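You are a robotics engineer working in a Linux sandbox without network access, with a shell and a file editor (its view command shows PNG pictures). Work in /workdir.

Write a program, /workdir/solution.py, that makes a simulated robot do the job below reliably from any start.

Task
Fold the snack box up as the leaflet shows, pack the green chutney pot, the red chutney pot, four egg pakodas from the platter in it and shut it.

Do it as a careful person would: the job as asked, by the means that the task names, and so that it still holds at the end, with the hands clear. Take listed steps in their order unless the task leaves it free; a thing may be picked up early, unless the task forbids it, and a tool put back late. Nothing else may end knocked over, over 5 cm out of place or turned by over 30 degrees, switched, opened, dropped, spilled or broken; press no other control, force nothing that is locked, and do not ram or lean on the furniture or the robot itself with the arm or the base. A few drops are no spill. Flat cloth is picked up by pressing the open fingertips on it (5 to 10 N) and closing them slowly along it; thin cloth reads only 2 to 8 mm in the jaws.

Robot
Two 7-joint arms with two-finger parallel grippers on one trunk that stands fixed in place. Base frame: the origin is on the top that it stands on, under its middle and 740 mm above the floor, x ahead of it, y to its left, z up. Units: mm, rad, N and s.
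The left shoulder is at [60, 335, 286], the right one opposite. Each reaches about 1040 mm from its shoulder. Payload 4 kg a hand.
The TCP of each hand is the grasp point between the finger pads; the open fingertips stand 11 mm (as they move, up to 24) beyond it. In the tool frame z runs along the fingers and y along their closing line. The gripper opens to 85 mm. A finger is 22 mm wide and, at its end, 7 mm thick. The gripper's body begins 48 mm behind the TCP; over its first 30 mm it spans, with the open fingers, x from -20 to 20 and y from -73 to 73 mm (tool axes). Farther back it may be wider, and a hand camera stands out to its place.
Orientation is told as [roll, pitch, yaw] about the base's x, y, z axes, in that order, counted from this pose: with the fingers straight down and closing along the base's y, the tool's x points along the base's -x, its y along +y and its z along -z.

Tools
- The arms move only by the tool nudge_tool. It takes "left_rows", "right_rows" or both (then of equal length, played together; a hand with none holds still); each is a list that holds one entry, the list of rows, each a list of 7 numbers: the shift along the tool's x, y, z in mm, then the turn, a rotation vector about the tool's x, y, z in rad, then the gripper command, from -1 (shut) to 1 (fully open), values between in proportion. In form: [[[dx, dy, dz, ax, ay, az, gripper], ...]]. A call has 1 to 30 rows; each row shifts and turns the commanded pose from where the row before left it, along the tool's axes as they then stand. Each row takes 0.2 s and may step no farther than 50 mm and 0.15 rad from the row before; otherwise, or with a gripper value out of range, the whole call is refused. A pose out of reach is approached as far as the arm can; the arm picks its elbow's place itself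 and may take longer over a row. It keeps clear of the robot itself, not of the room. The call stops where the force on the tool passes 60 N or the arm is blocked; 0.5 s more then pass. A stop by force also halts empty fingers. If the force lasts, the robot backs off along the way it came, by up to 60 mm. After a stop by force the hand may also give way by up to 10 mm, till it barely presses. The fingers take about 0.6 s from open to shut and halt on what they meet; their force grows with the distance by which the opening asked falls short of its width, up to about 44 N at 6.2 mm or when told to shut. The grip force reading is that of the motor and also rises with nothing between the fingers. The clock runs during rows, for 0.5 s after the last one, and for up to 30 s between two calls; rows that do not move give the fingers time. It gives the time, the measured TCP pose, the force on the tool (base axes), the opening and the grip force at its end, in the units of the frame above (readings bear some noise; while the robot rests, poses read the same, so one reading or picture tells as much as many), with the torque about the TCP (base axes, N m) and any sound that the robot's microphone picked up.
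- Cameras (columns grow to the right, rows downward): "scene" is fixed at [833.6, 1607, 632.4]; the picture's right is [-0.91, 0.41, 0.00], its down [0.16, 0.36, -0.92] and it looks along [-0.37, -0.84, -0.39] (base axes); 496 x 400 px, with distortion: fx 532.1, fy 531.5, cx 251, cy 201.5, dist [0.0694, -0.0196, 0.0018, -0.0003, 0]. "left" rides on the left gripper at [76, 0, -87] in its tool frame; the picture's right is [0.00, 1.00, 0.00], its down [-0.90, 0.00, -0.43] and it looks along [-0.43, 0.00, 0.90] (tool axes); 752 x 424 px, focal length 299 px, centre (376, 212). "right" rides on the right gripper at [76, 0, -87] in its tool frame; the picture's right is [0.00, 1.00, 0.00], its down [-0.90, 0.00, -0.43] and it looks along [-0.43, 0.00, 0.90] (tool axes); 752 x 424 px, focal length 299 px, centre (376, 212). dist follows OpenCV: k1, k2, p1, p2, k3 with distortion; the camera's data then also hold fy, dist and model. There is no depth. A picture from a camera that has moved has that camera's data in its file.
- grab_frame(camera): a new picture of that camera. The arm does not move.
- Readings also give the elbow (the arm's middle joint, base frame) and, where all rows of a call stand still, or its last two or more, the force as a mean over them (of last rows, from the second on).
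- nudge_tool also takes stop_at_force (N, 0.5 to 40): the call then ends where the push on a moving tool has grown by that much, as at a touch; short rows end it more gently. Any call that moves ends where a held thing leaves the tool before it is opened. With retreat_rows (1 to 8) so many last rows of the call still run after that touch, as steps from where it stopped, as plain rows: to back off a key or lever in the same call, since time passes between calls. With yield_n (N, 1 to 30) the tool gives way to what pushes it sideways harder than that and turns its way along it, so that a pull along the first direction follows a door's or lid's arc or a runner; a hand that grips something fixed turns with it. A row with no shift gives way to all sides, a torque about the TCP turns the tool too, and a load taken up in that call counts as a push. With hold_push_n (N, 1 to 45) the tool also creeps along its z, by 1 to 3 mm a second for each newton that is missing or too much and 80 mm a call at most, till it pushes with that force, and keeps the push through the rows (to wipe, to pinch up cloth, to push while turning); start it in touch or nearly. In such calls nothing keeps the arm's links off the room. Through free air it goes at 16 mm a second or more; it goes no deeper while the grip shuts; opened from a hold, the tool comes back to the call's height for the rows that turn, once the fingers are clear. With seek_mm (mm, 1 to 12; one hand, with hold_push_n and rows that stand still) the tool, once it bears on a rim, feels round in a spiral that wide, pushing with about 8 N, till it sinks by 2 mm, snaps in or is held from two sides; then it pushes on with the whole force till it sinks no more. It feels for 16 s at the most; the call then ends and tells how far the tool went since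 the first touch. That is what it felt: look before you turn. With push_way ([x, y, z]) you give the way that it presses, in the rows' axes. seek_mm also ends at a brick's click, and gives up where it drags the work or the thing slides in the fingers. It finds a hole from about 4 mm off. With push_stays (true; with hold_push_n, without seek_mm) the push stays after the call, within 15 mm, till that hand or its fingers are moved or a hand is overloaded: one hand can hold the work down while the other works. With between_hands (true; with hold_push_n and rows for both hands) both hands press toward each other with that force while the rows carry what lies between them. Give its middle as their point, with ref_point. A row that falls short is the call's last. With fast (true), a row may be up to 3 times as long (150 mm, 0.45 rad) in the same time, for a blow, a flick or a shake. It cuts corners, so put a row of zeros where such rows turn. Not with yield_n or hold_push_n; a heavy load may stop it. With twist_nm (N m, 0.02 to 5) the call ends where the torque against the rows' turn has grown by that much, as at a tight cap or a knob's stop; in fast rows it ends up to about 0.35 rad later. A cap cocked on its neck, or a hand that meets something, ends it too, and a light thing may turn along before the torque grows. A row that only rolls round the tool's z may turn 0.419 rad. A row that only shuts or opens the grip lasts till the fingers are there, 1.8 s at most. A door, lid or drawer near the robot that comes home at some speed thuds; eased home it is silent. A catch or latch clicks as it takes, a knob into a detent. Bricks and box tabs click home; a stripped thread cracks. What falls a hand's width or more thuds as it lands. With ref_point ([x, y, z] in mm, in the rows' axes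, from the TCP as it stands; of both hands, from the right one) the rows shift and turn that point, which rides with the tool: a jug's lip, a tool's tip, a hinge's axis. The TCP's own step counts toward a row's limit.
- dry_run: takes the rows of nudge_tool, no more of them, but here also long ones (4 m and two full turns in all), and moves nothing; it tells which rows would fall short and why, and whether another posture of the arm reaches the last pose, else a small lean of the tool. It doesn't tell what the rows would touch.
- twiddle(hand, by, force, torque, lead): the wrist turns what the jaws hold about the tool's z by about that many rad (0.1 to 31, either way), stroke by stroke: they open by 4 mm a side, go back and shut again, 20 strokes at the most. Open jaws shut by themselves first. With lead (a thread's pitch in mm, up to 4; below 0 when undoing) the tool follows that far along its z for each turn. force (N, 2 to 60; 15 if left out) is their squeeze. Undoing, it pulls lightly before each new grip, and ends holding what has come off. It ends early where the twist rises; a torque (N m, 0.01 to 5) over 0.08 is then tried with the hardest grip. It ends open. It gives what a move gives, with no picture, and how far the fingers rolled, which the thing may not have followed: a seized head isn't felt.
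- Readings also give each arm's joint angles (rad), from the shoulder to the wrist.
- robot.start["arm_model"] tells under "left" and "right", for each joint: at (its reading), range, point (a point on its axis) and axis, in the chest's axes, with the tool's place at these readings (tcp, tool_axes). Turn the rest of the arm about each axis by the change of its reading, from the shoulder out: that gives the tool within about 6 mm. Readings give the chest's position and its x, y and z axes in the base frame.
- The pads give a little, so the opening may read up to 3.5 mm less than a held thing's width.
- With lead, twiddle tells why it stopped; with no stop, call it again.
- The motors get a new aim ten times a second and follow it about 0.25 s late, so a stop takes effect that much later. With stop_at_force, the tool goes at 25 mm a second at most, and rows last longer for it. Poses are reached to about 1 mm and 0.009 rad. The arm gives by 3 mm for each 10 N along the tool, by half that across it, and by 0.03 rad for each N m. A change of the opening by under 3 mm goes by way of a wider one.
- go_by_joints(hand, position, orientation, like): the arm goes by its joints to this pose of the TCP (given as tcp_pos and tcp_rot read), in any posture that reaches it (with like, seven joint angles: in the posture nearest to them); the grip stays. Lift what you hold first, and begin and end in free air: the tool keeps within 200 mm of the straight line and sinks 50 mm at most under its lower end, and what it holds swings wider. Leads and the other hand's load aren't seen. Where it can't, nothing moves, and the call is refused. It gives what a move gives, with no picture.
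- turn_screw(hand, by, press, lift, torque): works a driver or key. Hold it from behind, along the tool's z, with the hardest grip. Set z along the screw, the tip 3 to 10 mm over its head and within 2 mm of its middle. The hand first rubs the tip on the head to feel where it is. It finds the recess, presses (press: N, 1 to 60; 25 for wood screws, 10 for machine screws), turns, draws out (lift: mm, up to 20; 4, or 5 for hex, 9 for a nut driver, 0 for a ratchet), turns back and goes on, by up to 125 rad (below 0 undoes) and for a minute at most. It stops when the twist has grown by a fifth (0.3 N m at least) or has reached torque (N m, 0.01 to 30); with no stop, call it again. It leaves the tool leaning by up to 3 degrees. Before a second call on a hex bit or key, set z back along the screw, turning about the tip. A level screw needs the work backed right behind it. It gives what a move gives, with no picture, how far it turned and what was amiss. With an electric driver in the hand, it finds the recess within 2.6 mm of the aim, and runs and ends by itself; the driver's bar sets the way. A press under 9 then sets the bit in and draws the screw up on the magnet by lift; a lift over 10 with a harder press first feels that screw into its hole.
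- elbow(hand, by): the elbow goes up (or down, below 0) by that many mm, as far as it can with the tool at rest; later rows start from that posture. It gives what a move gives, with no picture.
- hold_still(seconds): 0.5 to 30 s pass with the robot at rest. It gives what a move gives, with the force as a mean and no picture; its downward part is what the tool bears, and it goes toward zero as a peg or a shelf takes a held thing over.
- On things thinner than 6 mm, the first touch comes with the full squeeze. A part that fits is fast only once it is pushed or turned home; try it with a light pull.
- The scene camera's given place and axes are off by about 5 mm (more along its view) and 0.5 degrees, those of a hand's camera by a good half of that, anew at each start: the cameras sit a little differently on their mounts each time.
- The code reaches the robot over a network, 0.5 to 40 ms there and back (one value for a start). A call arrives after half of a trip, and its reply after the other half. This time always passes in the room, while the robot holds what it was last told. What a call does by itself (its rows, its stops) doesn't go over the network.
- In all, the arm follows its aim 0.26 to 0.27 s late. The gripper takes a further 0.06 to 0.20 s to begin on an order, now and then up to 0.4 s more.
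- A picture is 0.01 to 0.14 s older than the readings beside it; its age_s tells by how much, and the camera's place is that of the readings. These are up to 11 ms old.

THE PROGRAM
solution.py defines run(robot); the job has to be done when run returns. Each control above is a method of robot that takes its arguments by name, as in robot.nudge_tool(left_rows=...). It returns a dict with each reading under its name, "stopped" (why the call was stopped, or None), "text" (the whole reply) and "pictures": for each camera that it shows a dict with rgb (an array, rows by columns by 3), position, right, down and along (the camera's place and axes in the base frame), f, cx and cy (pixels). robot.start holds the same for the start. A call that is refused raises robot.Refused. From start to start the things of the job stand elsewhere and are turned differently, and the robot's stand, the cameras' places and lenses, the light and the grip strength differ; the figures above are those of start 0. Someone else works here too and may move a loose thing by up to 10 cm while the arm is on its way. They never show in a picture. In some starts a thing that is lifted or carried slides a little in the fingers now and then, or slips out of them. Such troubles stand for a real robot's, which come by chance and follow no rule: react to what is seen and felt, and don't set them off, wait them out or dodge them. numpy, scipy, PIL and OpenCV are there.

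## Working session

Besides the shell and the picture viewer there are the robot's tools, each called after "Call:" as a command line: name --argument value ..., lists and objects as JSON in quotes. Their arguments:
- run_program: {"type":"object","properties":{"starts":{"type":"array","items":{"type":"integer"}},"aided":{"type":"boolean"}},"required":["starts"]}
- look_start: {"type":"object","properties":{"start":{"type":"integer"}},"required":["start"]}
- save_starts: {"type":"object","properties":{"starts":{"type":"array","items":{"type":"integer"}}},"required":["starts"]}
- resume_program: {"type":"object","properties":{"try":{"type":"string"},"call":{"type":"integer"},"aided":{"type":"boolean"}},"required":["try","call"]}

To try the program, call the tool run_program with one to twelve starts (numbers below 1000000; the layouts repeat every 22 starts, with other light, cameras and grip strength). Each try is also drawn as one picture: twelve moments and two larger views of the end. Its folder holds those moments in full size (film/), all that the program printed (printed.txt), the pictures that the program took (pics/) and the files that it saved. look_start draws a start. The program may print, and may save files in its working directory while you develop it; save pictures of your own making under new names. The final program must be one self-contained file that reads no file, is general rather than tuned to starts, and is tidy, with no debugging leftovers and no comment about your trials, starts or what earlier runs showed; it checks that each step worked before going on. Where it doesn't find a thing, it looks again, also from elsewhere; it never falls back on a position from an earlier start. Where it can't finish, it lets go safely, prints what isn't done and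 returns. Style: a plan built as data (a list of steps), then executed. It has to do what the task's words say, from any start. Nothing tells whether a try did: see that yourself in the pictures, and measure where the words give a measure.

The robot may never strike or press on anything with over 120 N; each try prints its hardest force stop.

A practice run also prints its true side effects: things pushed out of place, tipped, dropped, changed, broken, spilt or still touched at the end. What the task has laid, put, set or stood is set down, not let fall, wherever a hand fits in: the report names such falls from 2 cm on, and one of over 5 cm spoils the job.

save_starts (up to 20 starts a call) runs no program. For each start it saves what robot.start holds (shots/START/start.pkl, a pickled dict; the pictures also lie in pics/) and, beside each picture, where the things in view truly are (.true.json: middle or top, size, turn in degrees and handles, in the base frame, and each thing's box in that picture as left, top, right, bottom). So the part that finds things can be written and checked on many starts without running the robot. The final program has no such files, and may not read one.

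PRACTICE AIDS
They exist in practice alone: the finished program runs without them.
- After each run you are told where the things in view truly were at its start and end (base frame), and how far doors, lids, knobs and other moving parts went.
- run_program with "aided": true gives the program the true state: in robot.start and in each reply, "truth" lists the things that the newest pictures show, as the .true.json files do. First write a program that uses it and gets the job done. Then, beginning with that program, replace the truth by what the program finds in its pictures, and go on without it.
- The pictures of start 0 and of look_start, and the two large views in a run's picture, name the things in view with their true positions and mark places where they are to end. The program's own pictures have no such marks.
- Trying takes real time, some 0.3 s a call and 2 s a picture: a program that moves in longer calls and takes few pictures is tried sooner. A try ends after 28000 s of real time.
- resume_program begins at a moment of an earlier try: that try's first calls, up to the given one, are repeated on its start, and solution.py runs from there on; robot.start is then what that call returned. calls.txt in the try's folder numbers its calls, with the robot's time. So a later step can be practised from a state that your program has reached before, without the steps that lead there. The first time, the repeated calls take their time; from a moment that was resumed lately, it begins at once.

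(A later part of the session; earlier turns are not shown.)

```bash
cd /workdir; cat dev/parts/g_job.py
```

```text
# ---------------------------------------------------------------- the job

CARRY_HEIGHT = 70.0     # how high the food is lifted on its way
FOOD_OPENING = 64.0
LOOKS = 5               # at a thing that does not show
ATTEMPTS = 12           # at a step


def hovering(tool, opening, rise=0.0):
    """The pose at least some way straight above, with the fingertips over the walls."""
    tip = tool[2, 3] + fingertip(opening) * tool[2, 2] - tip_reach(tool[:3, :3], UP, opening)
    return shifted(tool, max(rise, HOVER - tip) * UP)


def displacement(first, second):
    """How far the corners of the box's floor lie apart at two places."""
    corners = PANELS['floor'].outline
    return np.linalg.norm(carry(first, corners) - carry(second, corners), axis=1).max()


class Job:
    def __init__(self, robot):
        self.arms = Arms(robot)
        self.eyes = Eyes(robot, self.arms)
        self.rng = np.random.default_rng(0)
        self.room = self.box = None
        self.angles, self.packed = {}, []
        self.todo = [list(steps) for steps in PLAN]
        self.failures = 0

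    # ---- getting about

    def travel(self, goals, openings=None, carrying=None):
        """Takes hands to their goals through free air; plans anew if the robot keeps them from a pose on the way."""
        arms = self.arms
        openings = arms.opening | (openings or {})
        widest = {hand: max(openings[hand], arms.opening[hand]) for hand in HANDS}
        for attempt in range(3):
            arms.settle()
            starts = {hand: arms.tool(hand) for hand in HANDS}
            free = [hand for hand in HANDS
                    if hand in goals or starts[hand][2, 3] > HOVER - 12 and hand not in arms.pressing]
            route = Route(self.room, self.box, self.angles, widest, free, carrying).plan(starts, goals, self.rng)
            pace = {} if carrying or attempt else {'stride': 75, 'swing': 0.3, 'fast': True}
            stopped = arms.play(route, openings, carrying=bool(carrying), **pace)
            if not stopped:
                return
            if stopped != OUT_OF_REACH:
                break
            for hand in route:
                arms.mind_elbow(hand)
        raise Stuck(f'the arm stopped: {stopped}', goals if stopped == OUT_OF_REACH else {})

    def let_go(self):
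        """Lifts a hand that holds the box down."""
        arms = self.arms
        for hand, seat in list(arms.pressing.items()):
            del arms.pressing[hand]
            goal = shifted(hovering(seat, arms.opening[hand], 14), 8 * UP)
            for path in ([shifted(seat, 14 * UP), goal], [goal]):
                arms.settle()
                if arms.tool(hand)[2, 3] < goal[2, 3] - 8:
                    arms.follow({hand: path})

    def back_off(self):
        """Opens fingers that pinch something and lifts both hands off the work."""
        arms = self.arms
        for hand in (hand for hand in HANDS if hand not in arms.pressing):
            arms.settle()
            if arms.width(hand) > 1.2 and arms.squeeze(hand) > 4:
                arms.play({hand: [arms.aim[hand]] * 4}, {hand: min(max(34, arms.width(hand) + 12), FULL_OPENING)})
            arms.play({hand: [hovering(arms.aim[hand], arms.opening[hand], 15)]})
        self.let_go()

    def make_way(self, worker, tools, target=None):
        """A goal for the idle hand, if it would be in the way of the other one at these poses, or in its view of a
        target."""
        arms, idle = self.arms, other(worker)
        bodies = self.room.freedom(worker, tools, hand_spheres(FULL_OPENING))[1].reshape(-1, 3)
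        radii = np.tile(BODY_RADII, len(tools))
        if target is not None:
            bodies = np.vstack([bodies, np.linspace((tools[0] @ CAMERA_POSE)[:3, 3], target, 4)[1:]])
            radii = np.r_[radii, 70, 130, 170]
        azimuths = azimuth_of(self.box[:3, 3] - SHOULDER[idle]) + np.arange(-100, 101, 10)
        spots = np.array([arms.tool(idle)] + [
            pose(SHOULDER[idle] * [1, 1, 0] + reach * level(azimuth) + height * UP,
                 tool_axes(-UP, level(azimuth + roll)))
            for azimuth, reach, height, roll in product(azimuths, range(220, 630, 80), (180, 260, 340), (-70, 0, 70))])
        free, body = self.room.freedom(idle, spots, hand_spheres(arms.opening[idle]))
        apart = sphere_gap(body, BODY_RADII, bodies, radii)
        apart = np.minimum(apart, card_gap(carry(np.linalg.inv(self.box), body), BODY_RADII, self.angles) + 15)
        if apart[0] > 25 and spots[0, 2, 3] > 110:
            return {}
        passing = sphere_gap(self.underway(idle, spots), BODY_RADII,
                             self.underway(worker, tools[:1]), BODY_RADII).min(0)
        inside = np.minimum(self.room.on_table(spots[:, None, :3, 3]) + 150, -self.room.depth(spots[:, :3, 3]))
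        scores = (np.minimum(np.minimum(apart - 25, inside), 15) + 5 * np.minimum(free - 12, 0)
                  + 0.5 * np.minimum(passing, 0) - 2 * self.effort(idle, spots))
        return {idle: spots[1 + scores[1:].argmax()]}

    def underway(self, hand, goals):
        """The spheres of an arm at some moments of its plain way to each of the goals."""
        postures = np.linspace(posture_for(hand, self.arms.tool(hand)[None])[0], posture_for(hand, goals)[0], 6)[1:-1]
        return self.room.freedom(hand, tool_for(hand, postures), hand_spheres(self.arms.opening[hand]))[1]

    # ---- looking

    def go_and_view(self, points, unlike=(), hands=HANDS, distances=(280, 350)):
        """Takes a hand to where its camera sees some points well, and gives the picture. Views like those of the
        pictures in unlike count for less."""
        arms, options = self.arms, []
        self.let_go()
        for hand in hands:
            tools, costs = viewpoints(hand, points.mean(0), distances)
            free, body = self.room.freedom(hand, tools, hand_spheres(FULL_OPENING))
            free = np.minimum(free, card_gap(carry(np.linalg.inv(self.box), body), BODY_RADII, self.angles) - 10)
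            scores = (30 * share_in_view(tools, points, arms.opening[hand]) - costs + 0.3 * np.minimum(free, 12)
                      - travel_time(hand, arms.tool(hand), tools))
            for picture in unlike:
                scores -= 3 * ((tools @ CAMERA_POSE)[:, :3, 0] @ picture.place[:3, 0] + 1) ** 2
            ranks = np.flatnonzero(free > 2)[np.argsort(-scores[free > 2])]
            options += [(scores[rank] - 3 * count, hand, tools[rank]) for count, rank in enumerate(ranks[:24:8])]
        for _, hand, tool in sorted(options, key=lambda option: -option[0]):
            try:
                self.travel({hand: tool, **self.make_way(hand, tool[None], points.mean(0))})
                return self.eyes.take(hand)
            except NoWay:
                continue
        raise Trouble('no hand can get a view of the work')

    def inspect(self, guesses=(), panels=(), felt=0):
        """Looks at the box from above, to find its place and how its panels stand; gives the last picture. The
        angles are like one of some guesses, but for some panels."""
        watched = panels or ['left wall', 'right wall']
        shown = {'floor'}.union(*(family(name) | {PANELS[name].parent} for name in watched))
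        pictures = []
        for attempt in range(LOOKS):
            points = carry(self.box, card_points(self.angles, sorted(shown), 45))
            pictures.append(self.go_and_view(points, pictures, distances=(400, 470) if attempt % 2 else (280, 350)))
            scene = self.eyes.take('scene')
            for views in ([pictures[-1], scene], [*pictures[-2:], scene])[:attempt + 1]:
                found = find_box(views, self.room, self.box, guesses or [self.angles], panels, felt)
                if found and displacement(found[0], self.box) < 40:
                    self.box, self.angles = found
                    self.room = track_room(scene, self.room, self.box, self.angles)
                    return pictures[-1]
            self.box = search_box([*pictures[-2:], scene], self.room, self.box, guesses or [self.angles])
        raise Trouble('the box is not to be seen')

    def glance(self, hands):
        """Makes sure from where the hands hover that the box has not been moved."""
        before = self.box
        self.box = track_box([self.eyes.take(camera) for camera in (*hands, 'scene')], self.room, before, self.angles)
        if displacement(before, self.box) > 12:
            raise Trouble('the box is not where it was')

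    # ---- getting ready

    def survey(self, pictures):
        """Finds the blank, the leaflet, the platter and the table; the hands look about if that takes more."""
        arms = self.arms
        for swing in (0, 40, -80, 40):
            if swing:
                arms.follow({hand: [arms.aim[hand] @ pose([0, 0, 0], turn(UP, swing))] for hand in HANDS})
                pictures = pictures + [self.eyes.take(camera) for camera in HANDS]
            found = survey(pictures)
            if found:
                self.box, self.room = found
                return
        raise Trouble('the blank, the platter and the leaflet are not all to be seen')

    def stand_up(self, hand):
        """Brings an arm that is not in the posture that the planning assumes into it, over the work."""
        arms, start = self.arms, self.arms.tool(hand)
        height = LEAFLET[2] + 70
        arms.settle()
        arms.play({hand: [shifted(start, (height - start[2, 3]) * UP - 57 * self.room.leaflet[:3, 1])]})
        azimuth = azimuth_of(self.box[:3, 3] - SHOULDER[hand])
        for rise, reach, short in product((0, 50), (500, 570), (5, 12, 22)):
            way = level(azimuth + np.sign(SHOULDER[hand][1]) * short)
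            spot = SHOULDER[hand] * [1, 1, 0] + reach * way + (height + rise) * UP
            with suppress(arms.robot.Refused):
                return arms.take_posture(hand, pose(spot, tool_axes(-UP, way)))
        raise Trouble(f'the {hand} arm finds no way to the work')

    def calibrate(self, hand):
        """Learns how a hand's camera sits on its mount, from views of the blank that differ in their turn; gives
        the pictures."""
        pictures = []
        for distances in ((380, 450), (200, 260), (200, 260)):
            points = carry(self.box, card_points(self.angles, step=45))
            pictures.append(self.go_and_view(points, pictures, [hand], distances))
            found = find_box(pictures[-1:], self.room, self.box, [{}], [])
            if found:
                self.box = found[0]
            else:
                self.survey([self.eyes.first['scene'], self.eyes.take('scene'), *pictures])
        place = calibrate(pictures, self.room, self.box, 10)
        if place is None:
            raise Trouble(f'the {hand} camera does not see the blank well')
        self.box = place
        return pictures

    def get_ready(self):
        """Finds the things roughly, then calibrates the cameras on the blank and finds the things well."""
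        pictures = list(self.eyes.first.values())
        self.survey(pictures + [self.eyes.take(camera) for camera in self.eyes.first if self.failures])
        for hand in HANDS:
            if ELBOW_SWIVEL[hand] and not self.failures or self.arms.astray(hand):
                self.stand_up(hand)
        for hand in HANDS:
            pictures += self.calibrate(hand)
        scenes = [pictures[0], self.eyes.take('scene')]
        if calibrate(scenes, self.room, self.box, 0.01) is None:
            calibrate(scenes[1:], self.room, self.box, 0.01)
        self.room = find_room(pictures + scenes[1:], self.box, self.room.leaflet, 0) or self.room

    # ---- sliding the box

    def slide(self, hand, grip, places, openings):
        """Pinches the card and leads the box through some places."""
        arms, wide, tight = self.arms, openings[0], openings[-1]
        self.travel({hand: hovering(self.box @ grip[0], wide), **self.make_way(hand, places[::3] @ grip[-1])},
                    {hand: wide})
        self.glance([hand])
        arms.follow({hand: self.box @ grip})
        if tight:       # the fingertips have to stay down in the slots
            grip = shifted(grip, arms.bear_on(hand, -UP, 10))
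        arms.grip(hand, tight)
        if not 1.5 < arms.width(hand) - tight < 14:
            raise Trouble('the fingers have missed the card')
        try:
            arms.follow({hand: shifted(places, 1.5 * UP) @ grip[-1]}, carrying=True)
        finally:
            self.box = flat_pose(*flat_place(arms.tool(hand) @ np.linalg.inv(grip[-1])))
        arms.follow({hand: self.box @ grip[[-1, -1, -1, -1, 0]]}, {hand: tight + np.array([0, 18, 18, 18, 18])})

    def move_box(self):
        """Slides the box to where the hands have room for the steps that are due, and for the next ones too. It
        stays if it offers no grip or if there is no such place."""
        angles, later = self.angles, []
        grips = sliding_grips(angles, 18 if self.packed else 26)
        for before, steps in zip(self.todo, self.todo[1:]):
            for step in before:
                angles = step.after(angles)
            if len(later) < 5 and (isinstance(before[0], Fold) or isinstance(steps[0], Fold)):
                later += [self.stroke_for(step, angles) for step in steps]
        due = [self.stroke_for(step, self.angles) for step in self.todo[0]]
        for slack, budget in ((0, 60), (4, 60), (8, 60), (8, np.inf)) if len(grips.costs) else ():
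            slides = Slides(self.room, self.box, self.angles, grips, slack)
            node = slides.best_for(due, later, budget)
            if node is not None:
                for leg in slides.legs_to(node):
                    self.slide(*leg, grips.openings)
                    self.inspect()
                return

    def stroke_for(self, step, angles):
        if isinstance(step, Fold):
            return step.maker(step.panel, angles)
        spots = carry(self.room.platter, np.array(list(product((-40, 40), (-80, 80), [25]))))
        tools = np.array([[pose(spot, leaning(lean, azimuth, level(azimuth + 90))) for spot in spots]
                          for lean, azimuth in product((0, 20), range(0, 360, 30))])
        bare = replace(self.room, platter_height=-99)
        reach = {hand: bare.freedom(hand, tools, hand_spheres(FOOD_OPENING))[0].max(0).min() for hand in HANDS}
        hands = [hand for hand in HANDS if reach[hand] >= min(0, max(reach.values()))]
        return Stroke(packing_choices(SLOTS), hands=hands)

    def room_for(self, step):
        """Whether the hands have room for a step here, and how well."""
        pick = self.stroke_for(step, self.angles).best(self.room, self.box, self.effort)
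        return (pick.room > 0, pick.score) if pick else (False, -np.inf)

    # ---- strokes

    def effort(self, hand, tools):
        """What it costs to get to some poses. After a failure, chance has a say, so that other stances get a try."""
        return 1.5 * travel_time(hand, self.arms.tool(hand), tools) + self.rng.uniform(0, 2 * self.failures, len(tools))

    def hold_down(self, hand, seat, force):
        arms = self.arms
        arms.settle()
        arms.follow({hand: [shifted(seat, rise * UP) for rise in (12, 4, -2)]})
        arms.pressing[hand] = seat
        arms.press(hand, force)
        if arms.force(hand)[2] < 0.6 * force:
            raise Trouble('the holding hand finds nothing to press on')

    def begin(self, stroke):
        """Takes the hands to a stroke and holds the box down; gives the working hand and both hands' paths."""
        pick = stroke.best(self.room, self.box, self.effort)
        if pick is None or pick.room < -6:
            raise Trouble('the hands have no room there')
        worker, holder = pick.hand, other(pick.hand)
        paths = {worker: stroke.work.paths[pick.work], holder: stroke.hold.paths[pick.hold]}
        openings = {worker: stroke.work.openings[0], holder: stroke.hold.openings[0]}
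        self.travel({hand: hovering(self.box @ paths[hand][0], openings[hand]) for hand in HANDS}, openings)
        self.glance([holder, worker])
        if stroke.force:
            self.hold_down(holder, self.box @ paths[holder][0], stroke.force)
        return worker, self.box @ paths[worker], self.box @ paths[holder]

    def perform(self, stroke):
        """Plays a stroke up to its peak, lets the crease set there and plays the rest."""
        (hand, path, _), openings = self.begin(stroke), stroke.work.openings
        start = 0 if stroke.strut is None else BEARING
        if start:
            self.arms.follow({hand: path[:start]})
            shift = self.arms.bear_on(hand, self.box[:3, :3] @ unit(stroke.strut), np.linalg.norm(stroke.strut))
            path[start:, :3, 3] += np.interp(np.arange(len(path) - start), [8, 14], [1, 0])[:, None] * shift
        self.arms.follow({hand: path[start:stroke.peak]}, {hand: openings[start:stroke.peak]})
        if not openings.any():
            self.push_home(hand)
        if stroke.dwell:
            self.arms.wait(stroke.dwell)
        self.arms.follow({hand: path[stroke.peak:]}, {hand: openings[stroke.peak:]})

    def push_home(self, hand):
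        """Makes up for the arm's give, till the fingertip stands where it was sent."""
        arms, tip = self.arms, fingertip(0) * UP[None]
        wanted = carry(arms.aim[hand], tip)[0]
        for _ in range(5):
            missing = wanted - carry(arms.tool(hand), tip)[0]
            if np.linalg.norm(missing) < 1.8 or np.linalg.norm(arms.force(hand)) > 26:
                break
            arms.follow({hand: [shifted(arms.aim[hand], min(1.3 * np.linalg.norm(missing), 6) * unit(missing))]})

    def lock(self, stroke):
        """Rolls the inner wall down and presses on its top, while the fingers that pinch it draw it into its slots."""
        arms = self.arms
        fork, path, holds = self.begin(stroke)
        presser = other(fork)
        arms.heard.clear()
        arms.follow({fork: path}, {fork: stroke.work.openings})
        if arms.width(fork) > 40:
            raise Trouble('the fingers have caught the inner wall by its edge')
        self.let_go()
        self.travel({presser: shifted(holds[-1], 22 * UP)})
        self.hold_down(presser, holds[-1], 36)
        for opening, depth in ((6, 0), (6, 4), (6, 8), (13, 3), (5, 3), (5, 8), (13, 3), (0, 3), (13, 3)):
            if arms.heard.count('click') < 2:
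                arms.follow({fork: [shifted(path[-1], -depth * UP)] * 3}, {fork: opening})
        arms.grip(fork, 34)
        self.let_go()
        arms.follow({fork: [shifted(path[-1], rise * UP) for rise in (20, 66)]})

    def shut(self, stroke):
        """Leads the lid over and presses it home; the other hand holds the box, then tucks the flap in."""
        arms = self.arms
        pusher, path, tucks = self.begin(stroke)
        tucker, touch = other(pusher), stroke.peak - len(TUCKING) + 1
        if stroke.force:
            arms.follow({pusher: path[:stroke.handover]})
            del arms.pressing[tucker]
            arms.settle()
            arms.follow({tucker: [shifted(arms.tool(tucker), 24 * UP)]})
            arms.settle()
        arms.follow({pusher: path[stroke.handover:touch + 1], tucker: tucks[stroke.handover:touch + 1]}, stride=15)
        self.tuck(pusher, path[touch], tucks[touch], tucks[touch + 1])
        arms.follow({pusher: path[touch + 2:stroke.peak - 2], tucker: tucks[touch + 2:stroke.peak - 2]}, stride=10)
        bar = 6.5 + self.failures
        if (arms.force(pusher)[2] > bar or arms.play({pusher: path[[stroke.peak - 2]]}, stop_at_force=bar - 1)
                or arms.force(pusher)[2] > bar):
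            arms.follow({pusher: path[[touch + 1]]})
            raise Trouble('the flap has not gone in')
        arms.follow({pusher: path[[stroke.peak - 1]]})
        arms.wait(stroke.dwell)
        arms.follow({pusher: path[stroke.peak:]})

    def tuck(self, pusher, bearing, start, end):
        """Pushes the flap's edge in. It sticks to the fingers and so lifts the lid; the hand on the lid gives way,
        but bears on it enough to keep the box from sliding."""
        arms, tucker, lid, felt = self.arms, other(pusher), TUCKING[0][0], []
        origin, inward = lid_point(89, lid, 118)
        for tool in np.linspace(start, end, 13)[1:]:
            push = -arms.force(pusher) @ self.box[:3, :3] @ inward
            lid -= 0.25 * max(push - 4, 0)
            shift = self.box[:3, :3] @ (lid_point(89, lid, 118)[0] - origin)
            arms.follow({pusher: [shifted(bearing, shift)], tucker: [tool]})
            felt.append(arms.force(tucker) @ self.box[:3, 0])
        if np.mean(felt[-4:]) < 1.1 - 0.2 * self.failures:
            arms.follow({tucker: [shifted(start, 8 * UP)]})
            raise Trouble('the flap has slipped off the fingers')

    def fold(self, step):
        getattr(self, step.action)(self.stroke_for(step, self.angles))
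        outcomes, self.angles = step.outcomes(self.angles), step.after(self.angles)
        self.inspect(outcomes, step.watched(), step.felt)
        if not step.done(self.angles):
            raise Trouble(f'the {step.panel} stands at {self.angles[step.panel]:.0f} degrees')

    # ---- the food

    def piece_at(self, picture, kind, spot, reach):
        """The foot of a piece of some kind that shows within reach of a spot, or None."""
        return next((foot for what, foot in find_food(picture, self.room, self.box, spot, reach + 40, False)
                     if what == kind and np.linalg.norm((foot - spot)[:2]) < reach), None)

    def is_packed(self, picture, step):
        return self.piece_at(picture, step.kind, carry(self.box, SLOTS)[step.slot], 18) is not None

    def look_for(self, kind):
        """Where a piece of a kind stands that is not yet packed, and where the other pieces stand."""
        pictures = []
        for attempt in range(LOOKS):
            points = carry(self.room.platter, np.array(list(product((-1, 0, 1), (-1, 0, 1), [1]))) * PLATTER)
            if attempt:
                points = np.linspace(points, carry(self.box, SLOTS[[0, 1, 2, 3, 4, 5, 0, 1, 2]]), LOOKS)[attempt]
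            pictures.append(self.go_and_view(points, pictures, distances=(420, 490) if attempt else (280, 350)))
            self.room = track_room(pictures[-1], self.room, self.box, self.angles)
            pieces = find_food(pictures[-1], self.room, self.box, points.mean(0), 300, True)
            stowed = carry(self.box, SLOTS[self.packed])
            for index, (what, foot) in enumerate(pieces):
                if what == kind and (np.linalg.norm(stowed - foot, axis=1) > 20).all():
                    return foot, np.array([spot for _, spot in pieces[:index] + pieces[index + 1:]]).reshape(-1, 3)
        raise Trouble(f'no {kind} piece is to be seen')

    def food_grips(self, foot, neighbours, slot):
        """The hand, and its poses for taking a piece of food and for setting it down at a slot in the box."""
        ways, options = packing_choices(SLOTS[[slot]]), []
        bare = replace(self.room, platter_height=-99)
        stands = np.array([pose(foot, turn(UP, azimuth)) @ pose(-SLOTS[slot]) for azimuth in range(0, 360, 10)])
        puts, takes = self.box @ ways.keys, stands @ ways.keys
        for hand in HANDS:
            free, body = bare.freedom(hand, takes, hand_spheres(FOOD_OPENING))
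            free = np.minimum(free, card_gap(carry(np.linalg.inv(self.box), body), BODY_RADII, self.angles) + 8)
            if len(neighbours):
                free = np.minimum(free, sphere_gap(body[..., :10, :], HAND_RADII[:10], neighbours + 13 * UP, 14))
            free = np.minimum(np.minimum(free, bare.freedom(hand, puts, ways.spheres)[0]), 15)
            scores = (free + 3 * np.minimum(free, 0) - ways.costs[:, None] - travel_time(hand, puts, takes)
                      - travel_time(hand, self.arms.tool(hand), takes))
            way, stand = np.unravel_index(scores.argmax(), scores.shape)
            options.append((scores.max(), free[way, stand], hand, takes[way, stand], puts[way, 0]))
        _, free, hand, take, put = max(options, key=lambda option: option[0])
        if free < -8:
            raise Trouble('the food is out of reach')
        return hand, take, put

    def close_in(self, hand, take, kind, foot):
        """Lowers the open fingers round a piece, making sure on the way that it stands where it was seen; gives
        the pose for taking it."""
        arms = self.arms
        for rise in (CARRY_HEIGHT, FOOD_HEIGHT + 1):
            arms.follow({hand: [shifted(take, rise * UP)]})
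            seen = self.piece_at(self.eyes.take(hand), kind, foot, 15)
            if seen is None:
                raise Trouble('the food is not where it was')
            if rise == CARRY_HEIGHT or kind != 'pakoda':        # a pakoda's middle is hard to tell from close by
                take, foot = shifted(take, seen - foot), seen
        if arms.play({hand: [shifted(take, rise * UP) for rise in (24, 18, 12, 6, 0)]}, stop_at_force=2.5):
            if arms.tool(hand)[2, 3] > take[2, 3] + 6:
                raise Trouble('the fingers have met something beside the food')
            arms.follow({hand: [shifted(arms.tool(hand), 2 * UP)]})     # they have touched the platter
        return take

    def pack(self, step):
        arms = self.arms
        foot, neighbours = self.look_for(step.kind)
        hand, take, put = self.food_grips(foot, neighbours, step.slot)
        self.travel({hand: shifted(take, CARRY_HEIGHT * UP), **self.make_way(hand, np.array([take, put]))},
                    {hand: FOOD_OPENING})
        take = self.close_in(hand, take, step.kind, foot)
        arms.grasp(hand)
        try:
            arms.follow({hand: [shifted(take, rise * UP) for rise in (8, 30, CARRY_HEIGHT)]}, carrying=True)
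            self.travel({hand: shifted(put, CARRY_HEIGHT * UP)}, carrying=hand)
            put = np.linalg.inv(self.box) @ put
            self.glance([hand])
            arms.set_down(hand, self.box @ put)
        except Trouble:
            self.put_back(hand, take)
            raise
        if not self.is_packed(self.eyes.take(hand), step):
            raise Trouble('the food does not show at its place in the box')

    def put_back(self, hand, take):
        """Sets a piece that is still in the fingers down where it was taken, or else right below."""
        arms = self.arms
        if arms.holds_food(hand):
            try:
                self.travel({hand: shifted(take, CARRY_HEIGHT * UP)}, carrying=hand)
            except Trouble:
                take = shifted(arms.tool(hand), (FOOD_HEIGHT / 2 - arms.tool(hand)[2, 3]) * UP)
            arms.set_down(hand, take, arms.tool(hand)[2, 3] - take[2, 3])

    # ---- the whole of it

    def next_step(self):
        """The due step that is easiest here. The box is moved first if a step does not fit, and as early as can be,
        since it gets about less easily with each panel that stands up."""
        steps = self.todo[0]
        fits = [self.room_for(step) for step in steps]
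        if not (all if steps in PLAN else any)(fit for fit, _ in fits):
            self.move_box()
            fits = [self.room_for(step) for step in steps]
        return steps[fits.index(max(fits))]

    def tick_off(self, step):
        self.failures = 0
        self.room.shunned.clear()
        if isinstance(step, Pack):
            self.packed.append(step.slot)
        self.todo[0].remove(step)
        if not self.todo[0]:
            self.todo.pop(0)

    def recover(self, step):
        """Gets clear after a failure and takes stock; tells whether the step has worked after all."""
        self.back_off()
        for hand in HANDS:
            self.arms.mind_elbow(hand)
            if self.arms.astray(hand, 170 if self.failures < 2 else 110):
                self.stand_up(hand)
        if isinstance(step, Fold):
            self.inspect(step.outcomes(self.angles), step.watched())
            return step.done(self.angles)
        picture = self.inspect()
        return step is not None and self.is_packed(picture, step)

    def work(self):
        step, ready = None, False
        while self.todo:
            try:
                if not ready:
                    self.get_ready()
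                    ready, self.failures = True, 0
                if not (self.failures and self.recover(step)):
                    step = None
                    step = self.next_step()
                    (self.fold if isinstance(step, Fold) else self.pack)(step)
                self.tick_off(step)
            except (Trouble, self.arms.robot.Refused) as trouble:
                print(f'{step.title if step else "get set"}: {trouble}')
                self.failures += 1
                if isinstance(trouble, Stuck) and ready:
                    self.room.shunned += [(hand, carry(tool, -WRIST * UP[None])[0])
                                          for hand, tool in trouble.tools.items()]
                if self.failures > ATTEMPTS:
                    raise Trouble('too many attempts have failed') from trouble


def run(robot):
    job = Job(robot)
    try:
        job.work()
        print('The box is folded, packed and shut.')
    except Exception as trouble:
        with suppress(Trouble, robot.Refused):
            job.back_off()
        print(f'Stopped, since {trouble}. Not done:', '; '.join(step.title for steps in job.todo for step in steps))
```

```bash
cd /workdir; cat dev/parts/d_slide.py; sed -n 1,140p dev/parts/b_strokes.py
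```

```text
# ---------------------------------------------------------------- sliding the box to a better place

CELL = np.array([20.0, 20.0, 6.0])      # x, y and heading
CELL_RANGE = np.array([19, 19, 35])
CELL_COST = np.array([0.25, 0.25, 0.3])
GRIP_COST = 7.0
MISFIT = -40.0      # the score of a stroke for which the hands have no room


class Slides:
    """The places to which the box can be slid from where it is, with what it costs and the way there. The margins
    that are kept to things shrink by slack."""

    def __init__(self, room, box, angles, grips, slack):
        self.room, self.grips, self.slack = room, grips, slack
        points = card_points(angles)
        raised = (points[:, 2] > 6) | (abs(points[:, :2]) < 92).all(1)
        self.flat, self.raised = points[~raised], points[raised]
        self.weight = np.array([[-20, -30, 0], [-20, 30, 0], [-20 if angles.get('back wall') else -100, 0, 0]])

        cells = np.stack(np.meshgrid(*(np.arange(-n, n + 1) for n in CELL_RANGE), indexing='ij'), -1)
        coords = flat_place(box) + cells * CELL
        near = room.on_table(flat_pose(*np.moveaxis(coords, -1, 0))[..., None, :3, 3]) > -60
        gaps = np.full(near.shape, -99.0)
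        gaps[near] = np.concatenate([self.card_gap(flat_pose(*part.T))
                                     for part in np.array_split(coords[near], 40)])
        free = gaps > min(0, self.card_gap(box)) - 9
        self.coords, self.gaps = coords[free], gaps[free]
        self.places = flat_pose(*self.coords.T)
        count = len(self.coords)
        index = np.full(np.add(free.shape, 1), -1)
        index[:-1, :-1, :-1][free] = np.arange(count)
        stands = room.on_table(carry(self.places, self.weight)) > 10
        stands[index[tuple(CELL_RANGE)]] = True

        self.holds = list(product(HANDS, range(len(self.grips.costs))))
        edges = []
        for layer, (hand, grip) in enumerate(self.holds, 1):
            spare = self.hand_room(hand, grip, self.places)
            held = np.r_[spare > 0, False]
            toll = 1 + 4 * np.clip(1 - np.minimum(spare, self.gaps) / 15, 0, 1) + 3 * np.maximum(-self.gaps, 0)
            for axis in range(3):
                beside = np.roll(index, -1, axis)[:-1, :-1, :-1][free]
                nodes = np.flatnonzero(held[:-1] & held[beside])
                edges.append([layer * count + nodes, layer * count + beside[nodes],
                              CELL_COST[axis] * np.maximum(toll[nodes], toll[beside[nodes]])])
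            nodes = np.flatnonzero(held[:-1] & stands)
            edges.append([nodes, layer * count + nodes, (GRIP_COST + self.grips.costs[grip]) / 2 + 0 * nodes])
        starts, ends, costs = (np.concatenate(part) for part in zip(*edges))
        graph = sparse.csr_matrix((costs, (starts, ends)), shape=[count * (len(self.holds) + 1)] * 2)
        costs, self.previous = csgraph.dijkstra(graph, False, index[tuple(CELL_RANGE)], True)
        self.costs = costs[:count]

    def card_gap(self, places):
        return self.room.card_room(places, self.flat, self.raised) - 7 + self.slack / 2

    def hand_room(self, hand, grip, places):
        tools = places @ self.grips.keys[grip, -1]
        spans = np.linalg.norm(tools[:, :3, 3] - WRIST * tools[:, :3, 2] - SHOULDER[hand], axis=-1)
        spare = np.minimum(spans - SPANS[0], SPANS[1] - spans)
        spare[spare > 0] = self.room.freedom(hand, tools[spare > 0], self.grips.spheres[0])[0]
        return spare - 3 + self.slack

    def best_for(self, due, later, budget, tries=400):
        """The place that suits at least one of the strokes that are due, and all strokes as well as can be. Those
        for which there are few places count most. The way there may cost up to a budget."""
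        strokes = due + later
        nodes = np.flatnonzero((self.costs < budget) & ((self.gaps > 1) | (self.costs == 0)))
        hopes = np.array([stroke.promise(self.room, self.places[nodes]) for stroke in strokes]).T
        hopes[hopes < -12] = MISFIT
        weights = np.r_[1 + 90 / (20 + (hopes[:, :len(due)] > MISFIT).sum(0)), 0.8 ** np.arange(1, len(later) + 1)]
        bounds = np.where(hopes[:, :len(due)].max(1) > MISFIT, hopes @ weights - 0.3 * self.costs[nodes], -np.inf)
        found, beat = None, -np.inf
        for attempt in range(tries):
            at = bounds.argmax() if attempt else self.costs[nodes].argmin()
            if attempt and bounds[at] <= beat + 2:
                break
            scores = hopes[at].copy()
            for index in np.flatnonzero(scores > MISFIT):
                pick = strokes[index].best(self.room, self.places[nodes[at]])
                scores[index] = pick.score if pick and pick.room > 3 - self.slack else MISFIT
                value = scores @ weights - 0.3 * self.costs[nodes[at]]
                if value < beat:
                    break
            else:
                if scores[:len(due)].max() > MISFIT:
                    found, beat = nodes[at], value
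            apart = np.linalg.norm((self.coords[nodes] - self.coords[nodes[at]]) / CELL * [1, 1, 0.6], axis=1)
            bounds -= min((hopes[at] - scores) @ weights, 40) * 0.5 * np.exp(-(apart / 2) ** 2)
            bounds[at] = -np.inf
        return found

    def legs_to(self, node):
        """For each grip on the way to a place: the hand, the grip's poses and the places that the box passes."""
        chain = [node]
        while self.previous[chain[-1]] >= 0:
            chain.append(self.previous[chain[-1]])
        legs = []
        for layer, states in groupby(chain[::-1], lambda state: state // len(self.coords)):
            nodes = np.array(list(states)) % len(self.coords)
            if layer:
                hand, grip = self.holds[layer - 1]
                legs.append((hand, self.grips.paths[grip], self.straighten(hand, grip, self.coords[nodes])))
        return legs

    def straighten(self, hand, grip, corners):
        def line(start, end):
            return np.linspace(start, end, int(np.abs((end - start) / CELL).max() * 2) + 2)[1:]

        def spare(coords):
            places = flat_pose(*coords.T)
            return min(self.card_gap(places).min(), self.hand_room(hand, grip, places).min(), 12)

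        way, at = [corners[:1]], 0
        while at < len(corners) - 1:
            to = next((to for to in range(len(corners) - 1, at + 1, -1)
                       if spare(line(corners[at], corners[to])) > spare(corners[at:to + 1]) - 3), at + 1)
            way.append(line(corners[at], corners[to]))
            at = to
        return flat_pose(*np.vstack(way).T)


# ---------------------------------------------------------------- strokes: hand paths in the box frame

STRUT_FORCE = 17.0      # push along a flat flap that lets friction lift its edge
BEARING = 6             # the moment of a lifting stroke at which the fingers bear on that edge
HOLD_OPENING, PINCH_OPENING, LIGHT_PINCH = 50.0, 32.0, 2.5
HOVER = 72.0            # fingertip height that clears the standing walls


def leaning(lean, azimuth, camera):
    """Tool axes with the wrist leant toward an azimuth and the camera toward the way given."""
    return tool_axes(-cos(lean) * UP - sin(lean) * level(azimuth), camera)


def lean_cost(lean):
    return 0.15 * abs(lean) + 0.6 * max(abs(lean) - 34, 0)


def tip_reach(axes, way, opening=0.0):
    """How far the corners of the fingertips stand out from their middle along a way."""
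    return FINGER_HALF_WIDTH * abs(axes[:, 0] @ way) + (opening / 2 + FINGER_THICKNESS) * abs(axes[:, 1] @ way)


def tip_pose(tip, axes, opening=0.0):
    """The tool pose that puts the middle of the fingertips at a point."""
    return pose(tip - fingertip(opening) * axes[:, 2], axes)


def give(axes, force):
    """How far beyond the fingertip's place the aim has to lie for it to push with a force."""
    along = axes[:, 2] * (axes[:, 2] @ force)
    return GIVE_ALONG * along + GIVE_ACROSS * (force - along)


def corner_path(panel, along, axes, corners):
    """Poses that lead the shut fingers' inner lower corner through (distance from the crease, height) pairs."""
    origin = panel.hinge * [1, 1, 0] + along * np.cross(panel.out, UP)
    offset = tip_reach(axes, panel.out) * panel.out + tip_reach(axes, UP) * UP
    return np.array([tip_pose(origin + d * panel.out + z * UP + offset, axes) for d, z in corners])


def lifting_corners(width, until, force=STRUT_FORCE, step=4.0):
    """The fingers come down beside a flat flap, bear on its edge and take it up by friction."""
    corners = [(width + 7, 30), (width + 7, 10), (width + 7, -1), (width + 2, -2), (width - 0.3 * force, -3.5)]
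    for angle in np.arange(0, until + 0.1, step):
        corners.append(((width - GIVE_ACROSS * force) * cos(angle),
                        (width - GIVE_ALONG * force) * sin(angle) - 0.18 * force * cos(angle)))
    return corners


def face_corner(radius, angle):
    """A point on the outer face of a flap that stands at an angle."""
    return radius * cos(angle) + CARD / 2 * sin(angle), CARD / 2 + radius * sin(angle) - CARD / 2 * cos(angle)


def folding_corners(width, start, until):
    """Lifts a flap if it lies flat, bends it over by its outer face to an angle and lets it spring back. The
    fingers slip from the edge to the face on a long way over; on a short one they let go and come again."""
    radius, corners = width - 12, []
    if start < 30 and until > 120:
        corners = lifting_corners(width, 48)
        corners += [(width * cos(angle) - 4, height * radius) for angle, height in ((58, 0.82), (68, 0.86), (79, 0.93))]
    else:
        if start < 30:
            corners, start = lifting_corners(width, 76, step=7.6) + [(14, width + 8)], 32
        outside = width * cos(min(start, 90)) + 14
        corners += [(outside, width + 8), (outside, 0.5 * width * sin(start)), (14, 0.55 * radius), (6, 0.8 * radius)]
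    corners += [face_corner(radius, angle) for angle in np.linspace(90, until, 9)]
    corners += [face_corner(radius, angle) for angle in np.linspace(until, 75, 5)[1:]]
    return corners + [(radius * cos(75) + 8, HOVER)]


def front_corners():
    """Lifts the front wall by the edge that the folded inner wall makes, and pushes it home against the ears."""
    corners = [(96, 40), (96, 4), (68, 1)] + lifting_corners(59.5, 48, 14)[3:]
    corners += [(59.5 * cos(angle) - 4, height * 41) for angle, height in ((58, 0.82), (68, 0.86), (79, 0.93))]
    corners += [face_corner(40, angle) for angle in (90, 96, 102, 102, 102, 85, 65, 45)]
    return corners + [(52, 26), (58, 40), (62, HOVER)]


@dataclass
class Choices:
    """Ways to do one hand's part of a stroke."""
    paths: np.ndarray       # [way, moment, 4, 4]
    openings: np.ndarray    # [moment]
    costs: np.ndarray
    along: np.ndarray = None
    keys: np.ndarray = field(init=False)
    spheres: np.ndarray = field(init=False)

    def __post_init__(self):
        moments = np.unique(np.linspace(0, len(self.openings) - 1, 10).round().astype(int))
        self.keys = self.paths[:, moments]
        self.spheres = np.array([hand_spheres(opening) for opening in self.openings[moments]])

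    def only(self, keep):
        return Choices(self.paths[keep], self.openings, self.costs[keep],
                       None if self.along is None else self.along[keep])

    def clear_of(self, states, skip=()):
        """The ways that keep the hand off the standing panels."""
        centres = carry(self.keys, self.spheres)
        gap = np.min([card_gap(centres, HAND_RADII, angles, skip).min(-1) for angles in states], 0)
        return self.only((gap > 3) & ((centres[..., 10:, 2] - HAND_RADII[10:]).min((-1, -2)) > 12))


def flap_choices(name, corners, places):
    """The shut fingers work on a flap with their narrow side; the hand may lean along the crease only."""
    panel = PANELS[name]
    crease = np.cross(panel.out, UP)
    paths, costs, spots = [], [], []
    for along, lean, side in product(places, (0, -12, 12, -24, 24, -34, 34, -44, 44), (1, -1)):
        axes = tool_axes(-cos(lean) * UP - sin(lean) * crease, side * panel.out)
        paths.append(corner_path(panel, along, axes, corners))
        costs.append(lean_cost(lean) + 0.03 * abs(along))
        spots.append(panel.hinge @ crease + along)
    return Choices(np.array(paths), np.zeros(len(corners)), np.array(costs), np.array(spots))


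def ear_choices(name, angles, until, upright):
    """The fingers pinch an ear and turn it in. They keep its wall at the angle upright meanwhile, since the
    ear's lower edge would jam on the card below if the wall leant inward."""
    wall, start = PANELS[name].parent, angles.get(name, 0)
    su, sv = np.sign(PANELS[name].hinge[:2])
    #           wall angle, ear angle, rise, opening
    moments = [(angles[wall], start, rise, opening) for rise, opening in ((40, 36), (15, 36), (0, 36), (0, 36), (0, 0),
                                                                          (0, 0), (0, 0))]
    moments += [(upright, angle, 0, 0) for angle in np.linspace(start, until, int(until - start) // 8 + 2)]
    moments += [(upright, until - 25, 0, 0), (89, until - 50, 0, 0), (89, 80, 0, 0), (89, 80, 0, 24), (89, 80, 12, 24),
                (89, 80, 42, 24)]
    frames = [shifted(panel_frames({wall: tilt, name: angle})[name], rise * UP) for tilt, angle, rise, _ in moments]
    paths, costs = [], []
    for lean, side in product((0, -12, 12, -24, 24), (1, -1)):
        axes = tool_axes(-cos(lean) * sv * V - sin(lean) * U, side * U)
        paths.append(frames @ tip_pose([122 * su, 128 * sv, CARD / 2] + 12 * axes[:, 2], axes))
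        costs.append(0.25 * abs(lean))
    return Choices(np.array(paths), np.array([moment[3] for moment in moments], float), np.array(costs))
```

```bash
cd /workdir; sed -n 225,385p dev/parts/b_strokes.py
```

```text
        paths.append([tip_pose(tip, axes) for tip in tips])
        costs.append(0.15 * abs(lean) + 0.03 * abs(v) + 0.1 * tilt)
    return Choices(np.array(paths), np.zeros(len(paths[0])), np.array(costs))


def tucking_choices(moments, count):
    """The shut fingers hold the box by the front wall's top, then push the edge of the lid's flap in over it."""
    paths, costs = [], []
    for v, lean in product((0, -30, 30), (0, -12, 12, -24, 24)):
        upright, path = tool_axes(-cos(lean) * UP - sin(lean) * V, U), []
        for _, u, z, tilt in moments + moments[-1:] * len(LIFT_OFF):
            axes = turn(V, tilt) @ upright
            rise = tip_reach(axes, UP) - 2 * FINGER_HALF_WIDTH * sin(tilt)
            path.append(tip_pose([u + tip_reach(axes, U), v, z + rise], axes))
        paths.append([tip_pose([94, v, 55 + 7 * abs(sin(lean))], turn(V, 26) @ upright)] * (count - len(path)) + path)
        costs.append(0.2 * abs(lean) + 0.03 * abs(v))
    return Choices(np.array(paths), np.zeros(count), np.array(costs))


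def packing_choices(slots):
    """The fingers set food down at each of some points, closing across the box."""
    paths, costs = [], []
    for lean, side in product((0, -12, 12, -24, 24), (1, -1)):
        axes = turn(V, lean) @ tool_axes(-UP, side * U)
        paths.append([pose(slot + 13 * UP - (13.5 - 9 * abs(sin(lean))) * axes[:, 2], axes) for slot in slots])
        costs.append(0.4 * abs(lean))
    return Choices(np.array(paths), np.full(len(slots), 56.0), np.array(costs))


def slot_grips():
    """Ways to pinch the bridge between the floor's two slots, with a corner of each fingertip dipped into a slot."""
    paths, costs = [], []
    for lean, azimuth, side in product((20, 30), (0, 180), (1, -1)):
        axes = leaning(lean, azimuth, side * level(azimuth))
        seat = np.array([85.2, 0, 0]) + np.sign(axes[2, 0]) * FINGER_HALF_WIDTH * axes[:, 0]
        paths.append([tip_pose(seat + [u, 0, z], axes, 72) for u, z in ((2, 22), (2.5, 0), (-3, 0), (0, 0), (0, 0))])
        costs.append(0.1 * (30 - lean))
    return Choices(np.array(paths), np.array([72, 72, 72, 72, 53.0]), np.array(costs))


def sliding_grips(angles, depth):
    """Ways to pinch one of the standing walls from above, to slide the box by it; the slots serve if no wall is up."""
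    spots = [([u, 86.5 * sv, 54.6], U) for side, sv in (('left', -1), ('right', 1)) for u in (-42, 42)
             if angles.get(f'{side} wall', 0) > 80]
    if angles.get('wall top', 0) > 80:
        spots += [([88, v, 56.5], V) for v in (-40, 40)]
    if not spots:
        return slot_grips().clear_of([angles])
    paths, costs = [], []
    for (spot, along), lean, side in product(spots, (0, -24, 24), (1, -1)):
        axes = tool_axes(-cos(lean) * UP - sin(lean) * along, side * along)
        paths.append([tip_pose(spot + rise * UP + depth * axes[:, 2], axes) for rise in (depth + 18, 0, 0)])
        costs.append(0.15 * abs(lean))
    ways = Choices(np.array(paths), np.array([PINCH_OPENING, PINCH_OPENING, 0]), np.array(costs))
    return ways.clear_of([angles], {'left wall', 'right wall', *family('front wall')})


def holding_choices(name='floor'):
    """Both fingertips press a panel on the table."""
    outline = PANELS[name].outline
    middle, half = outline.mean(0), np.ptp(outline, axis=0) / 2
    stances = [leaning(0, 0, level(camera)) for camera in range(0, 360, 45)]
    stances += [leaning(lean, azimuth, side * level(azimuth))
                for lean, azimuth, side in product((15, 28, 40), range(0, 360, 30), (1, -1))]
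    paths, costs = [], []
    for du, dv, axes in product((-54, -27, 0, 27, 54), (-50, -25, 0, 25, 50), stances):
        if all(abs(d) + tip_reach(axes, way, HOLD_OPENING) < half @ way - 9 for d, way in ((du, U), (dv, V))):
            tip = middle + [du, dv, CARD / 2 + tip_reach(axes, UP)]
            paths.append([tip_pose(tip, axes, HOLD_OPENING)])
            costs.append(lean_cost(np.degrees(np.arccos(min(1, -axes[2, 2])))))
    return Choices(np.array(paths), np.array([HOLD_OPENING]), np.array(costs))


# ---------------------------------------------------------------- who does a stroke, and how

ENOUGH_ROOM = 22.0
BODY_RADII = np.r_[HAND_RADII, ARM_RADII]


@dataclass
class Pick:
    score: float
    room: float
    hand: str
    work: int
    hold: int = None


class Stroke:
    """One hand's work on the box, with the other hand holding a panel down if one is named."""

    def __init__(self, work, hold=None, force=0.0, line=None, peak=None, dwell=0.0, handover=None, hands=HANDS,
                 sweep=np.zeros((0, 3)), support=PANELS['floor'].outline * 0.7, strut=None):
        """The crease sets for dwell seconds at the moment peak; the holding hand lets go at the moment handover.
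        sweep are points of the card that need free room, support those that need the table under them. strut is the
        force on the edge of a flat flap that is to be lifted."""
        self.work, self.hold, self.force, self.peak, self.dwell, self.hands = work, hold, force, peak, dwell, hands
        self.handover, self.sweep, self.support, self.strut = handover, sweep, support, strut
        if hold:
            worker, holder = (carry(ways.keys, ways.spheres) for ways in (work, hold))
            self.apart = np.array([sphere_gap(way, HAND_RADII, holder, HAND_RADII).min(-1) for way in worker]) - 8
            self.costs = self.work.costs[:, None] + self.hold.costs
            if line is not None:
                tips = carry(hold.keys[:, 0], fingertip(hold.openings[0]) * UP[None])[:, 0]
                offset = abs(self.work.along[:, None] - tips @ line)
                self.apart = np.where(offset < 32, self.apart, -99)
                self.costs = self.costs + 0.15 * offset

    def card_room(self, room, places):
        return np.minimum(room.card_room(places, self.sweep[:0], self.sweep) - 4,
                          room.on_table(carry(places, self.support)))

    def promise(self, room, places):
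        """A quick upper bound on the score at many places, from the wrists' reach alone."""
        def reach(hand, ways):
            wrists = ways.keys[..., :3, 3] - WRIST * ways.keys[..., :3, 2]
            shoulders = carry(np.linalg.inv(places), SHOULDER[hand][None])[:, 0]
            spans = np.sqrt((wrists ** 2).sum(-1)[..., None] - 2 * wrists @ shoulders.T + (shoulders ** 2).sum(-1))
            free = np.minimum(np.minimum(spans - SPANS[0], SPANS[1] - spans).min(1), ENOUGH_ROOM)
            return (free - ways.costs[:, None]).max(0, initial=-999)

        scores = [reach(hand, self.work) + (reach(other(hand), self.hold) - ENOUGH_ROOM if self.hold else 0)
                  for hand in self.hands]
        return np.max(scores, 0) + 3 * np.minimum(self.card_room(room, places), 0)

    def best(self, room, place, extra=None, beat=-np.inf):
        """The best choice of hands and stances with the box at a place, if its score beats the one given.
        extra(hand, tools) adds a cost for getting to the first poses."""
        found = None
        if self.card_room(room, place) < 0:
            return None
        for hand in self.hands:
            tools = place @ self.work.keys
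            free, body = room.freedom(hand, tools, self.work.spheres)
            free = np.minimum(free.min(-1), ENOUGH_ROOM)
            costs = extra(hand, tools[:, 0]) if extra else 0 * free
            if (free - self.work.costs - costs).max(initial=-np.inf) <= beat:
                continue
            fair = free > -10
            free[fair] = np.minimum(free[fair], joint_room(hand, place @ self.work.paths[fair]))
            if self.hold is None:
                scores = free - self.work.costs - costs
                work = int(scores.argmax())
                if scores[work] > beat:
                    found, beat = Pick(scores[work], free[work], hand, work), scores[work]
                continue
            tools = place @ self.hold.keys
            hold_free, hold_body = room.freedom(other(hand), tools, self.hold.spheres)
            costs = self.costs + costs[:, None] + (extra(other(hand), tools[:, 0]) if extra else 0)
            free = np.minimum(np.minimum(free[:, None], hold_free.min(-1)), self.apart)
            scores = free - costs + 3 * np.minimum(free, 0)
            order = np.argsort(-scores, axis=None)[:400]
            for work, hold in zip(*np.unravel_index(order, scores.shape)):
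                if scores[work, hold] <= beat:
                    break
                gap = min(free[work, hold],
                          sphere_gap(body[work], BODY_RADII, hold_body[hold], BODY_RADII).min() - 8)
                score = gap - costs[work, hold] + 3 * min(gap, 0)
                if score > beat:
                    found, beat = Pick(score, gap, hand, work, hold), score
        return found
```

```bash
cd /workdir; sed -n 195,226p dev/parts/b_strokes.py; grep -n "def joint_room" -A22 dev/parts/*.py | cut -d- -f3- | cut -c1-125; grep -n "SPANS *=\|SPANS," dev/parts/*.py; grep -n "def freedom" -A32 dev/parts/a_model.py | cut -d- -f2- ; sed -n '/^def shut/,/^def /p' dev/parts/f_steps.py
```

```text
LIFT_OFF = (8, 20, 50)


def lid_point(wall, lid, along, v=0.0):
    """A point on the lid's outer face at a distance from its hinge, and the way into the face."""
    frame = panel_frames({'back wall': wall, 'lid': lid})['lid']
    return carry(frame, np.array([[-145 - along, v, 0]]))[0], frame[:3, 2]


def shutting_choices(moments, leading, bent):
    """The shut fingers come under the lid's edge from behind and lead it up. They bear on it near its hinge while
    the wings go in, which keeps the back wall upright, and press it home. The more the lid's own crease is bent
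    already, the nearer they bear."""
    #        back wall, lid, distance from the lid's hinge
    stages = [(72 - bent, 8 + bent, 148), (80 - bent, 10 + bent, 135 - 1.5 * bent),
              (86 - bent / 2, 14 + bent, 112 - 1.8 * bent), (89, 19 + 0.8 * bent, 92 - 1.4 * bent),
              *((89, lid, 60 + lid - 1.6 * bent) for lid in np.linspace(24 + 0.7 * bent, 56, 9))] if leading else []
    stages += [(89, lid, min(60 + lid - (1.6 * bent if lid < 60 else 0), 118)) for lid, *_ in moments]
    paths, costs = [], []
    for v, tilt, lean, side in product((0, -25, 25), (15, 25), (0, -12, 12, -24, 24), (1, -1)):
        axes = turn(-V, tilt) @ tool_axes(-cos(lean) * UP - sin(lean) * V, side * U)
        down, ahead = turn(-V, tilt) @ -UP, turn(-V, tilt) @ U
        tips = [lid_point(slope - bent, bent + slope / 9, 173.6, v)[0] - FINGER_HALF_WIDTH * ahead
                + (28 - slope / 10 - tip_reach(axes, down)) * down
                for slope in np.linspace(16 + bent / 2, 82 - tilt, 10)]
        tips = [tips[0] + [-36, 0, 90], tips[0] + [-18, 0, 0]] + tips if leading else []
        for stage in stages:
            point, inward = lid_point(*stage, v)
            tips.append(point - tip_reach(axes, inward) * inward)
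        tips += [tips[-1] + rise * UP for rise in LIFT_OFF]
        paths.append([tip_pose(tip, axes) for tip in tips])
        costs.append(0.15 * abs(lean) + 0.03 * abs(v) + 0.1 * tilt)
dev/parts/a_model.py:274:def joint_room(hand, paths):
    """The room that is left to the arm's limits all along some paths. The wrist cannot roll through its end."""
    postures, room = posture_for(hand, paths)
    return np.where(abs(np.diff(postures[..., 5])).max(-1, initial=0) < 2, room.min(-1), -99)


def tool_for(hand, posture):
    swing, rise, span, twist, bend, roll = np.moveaxis(posture, -1, 0)
    plane = arm_plane(hand, swing, rise)
    forearm = plane @ yaw_pitch(0 * span, elbow_angles(span)[1])
    axes = forearm @ yaw_pitch(twist, bend) @ yaw_pitch(roll, 0 * roll) @ HALF_TURN
    tool = np.zeros((*np.shape(swing), 4, 4))
    tool[..., :3, :3], tool[..., 3, 3] = axes, 1
    tool[..., :3, 3] = SHOULDER[hand] + span[..., None] * plane[..., 2] + WRIST * axes[..., 2]
    return tool


def arm_spheres(hand, posture):
    """Centres of the spheres of ARM_RADII, along the upper arm and the forearm."""
    plane, span = arm_plane(hand, posture[..., 0], posture[..., 1]), posture[..., 2:3]
    angle = elbow_angles(span)[0]
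    elbow = UPPER_ARM * (np.cos(angle) * plane[..., 2] - np.sin(angle) * plane[..., 0])
    forearm = span * plane[..., 2] - elbow
dev/parts/a_model.py:204:SPANS = (260, 726)      # how near to the shoulder and how far from it the wrist may be
348:    def freedom(self, hand, tool, spheres, passing=False):
        """The room, in mm, that an arm has at these tool poses, and the centres of all its spheres."""
        posture, room = posture_for(hand, tool)
        grip, arm = carry(tool, spheres), arm_spheres(hand, posture)
        whole, radii = np.concatenate([grip, arm], -2), np.r_[HAND_RADII, ARM_RADII]
        tops = np.stack([highest_elbow(hand, posture), grip[..., -1, :]], -2)
        overhead = np.maximum(HEADROOM - ARM_RADII.max() - tops[..., 2], -200 - self.depth(tops)).min(-1)
        behind = (BACKROOM - HAND_RADII - self.depth(grip)).min(-1)
        shunned = [np.linalg.norm(grip[..., -1, :] - wrist, axis=-1) - 50
                   for who, wrist in self.shunned if who == hand and not passing]
        room = np.min([room, overhead, behind, *shunned, self.loose_gap(whole, radii) - 8,
                       sphere_gap(grip, HAND_RADII, STAND[:, :3], STAND[:, 3]) - 10,
                       sphere_gap(arm[..., 1:, :], ARM_RADII[1:], MAST[:, :3], MAST[:, 3])], 0)
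        return room, whole

    def on_table(self, points):
        """How far the outermost of the points lies inside the known table."""
        return -(points[..., :2] @ self.table[:, :2].T + self.table[:, 2]).max((-1, -2))

    def card_room(self, places, flat, raised):
        """The least gap that points of the card have to the things on the table, with the box at each of some
        places. Card that lies flat can pass under the robot's stand."""
        if self.maps is None:
            axis = np.arange(-MAP_SPAN, MAP_SPAN + 1, MAP_STEP)
            spots = np.stack(np.meshgrid(axis, axis, [0.0], indexing='ij'), -1)
            loose = self.loose_gap(spots, 0)
            feet = STAND[STAND[:, 2] < 200]
            stand = (np.linalg.norm(spots[..., :2] - feet[:, :2], axis=-1) - feet[:, 3]).min(-1)
            self.maps = loose, np.minimum(loose, stand)
        gaps = []
        for points, clearance in zip((flat, raised), self.maps):
            cells = np.rint(carry(places, points)[..., :2] / MAP_STEP)
            cells = np.clip(cells.astype(int) + MAP_SPAN // MAP_STEP, 0, len(clearance) - 1)
def shut_stroke(name, angles):
    """A lid that an earlier attempt has left half shut needs no leading up, and the box no holding."""
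    lid, wall, flap = (angles.get(panel, 0) for panel in (name, 'back wall', 'lid flap'))
    leading = lid < 35 or wall < 72
    moments = LEAVING if leading else [(lid - 14, 175, 90, 12)]
    lower = np.clip(0.18 * (50 - flap), -2, 5)    # brings the flap's edge to the same height
    moments = moments + [(angle + lower, *corner) for angle, *corner in TUCKING[:2]] + TUCKING[2:]
    work = shutting_choices(moments, leading, np.clip(lid, 0, 42) * leading)
    states = [{**angles, 'back wall': angle, name: 0} for angle in (20, 50)] if leading else [angles]
    return Stroke(work, tucking_choices(moments, len(work.openings)), 20 * leading, dwell=8,
                  peak=-len(LIFT_OFF), handover=-len(moments) - len(LIFT_OFF), sweep=swept(name, states))


@dataclass
class Fold:
    """A step of the folding. It has worked if its panel then stands at the angle low or more."""
    title: str
    panel: str
    maker: object           # (panel, angles) -> Stroke
    action: str             # the method of Job that plays the stroke
    low: float
    usual: float
    others: dict = field(default_factory=dict)      # the angles at which it usually leaves other panels
    also: tuple = ()        # other panels that may end at any angle
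    mishaps: tuple = ()     # angles at which the panels may stand if it works only in part
    felt: float = 0         # how much a stroke that has felt right speaks for it, as counted in edges that show

    def after(self, angles):
        return {**angles, **self.others, self.panel: self.usual}

    def outcomes(self, angles):
        return [self.after(angles), angles, *({**angles, **mishap} for mishap in self.mishaps)]

    def watched(self):
        return [self.panel, *self.also]

    def done(self, angles):
        return angles.get(self.panel, 0) >= self.low


@dataclass
class Pack:
    """A piece of food to be set in the box."""
    title: str
    kind: str
    slot: int

    def after(self, angles):
        return angles


def side_wall(side):
```

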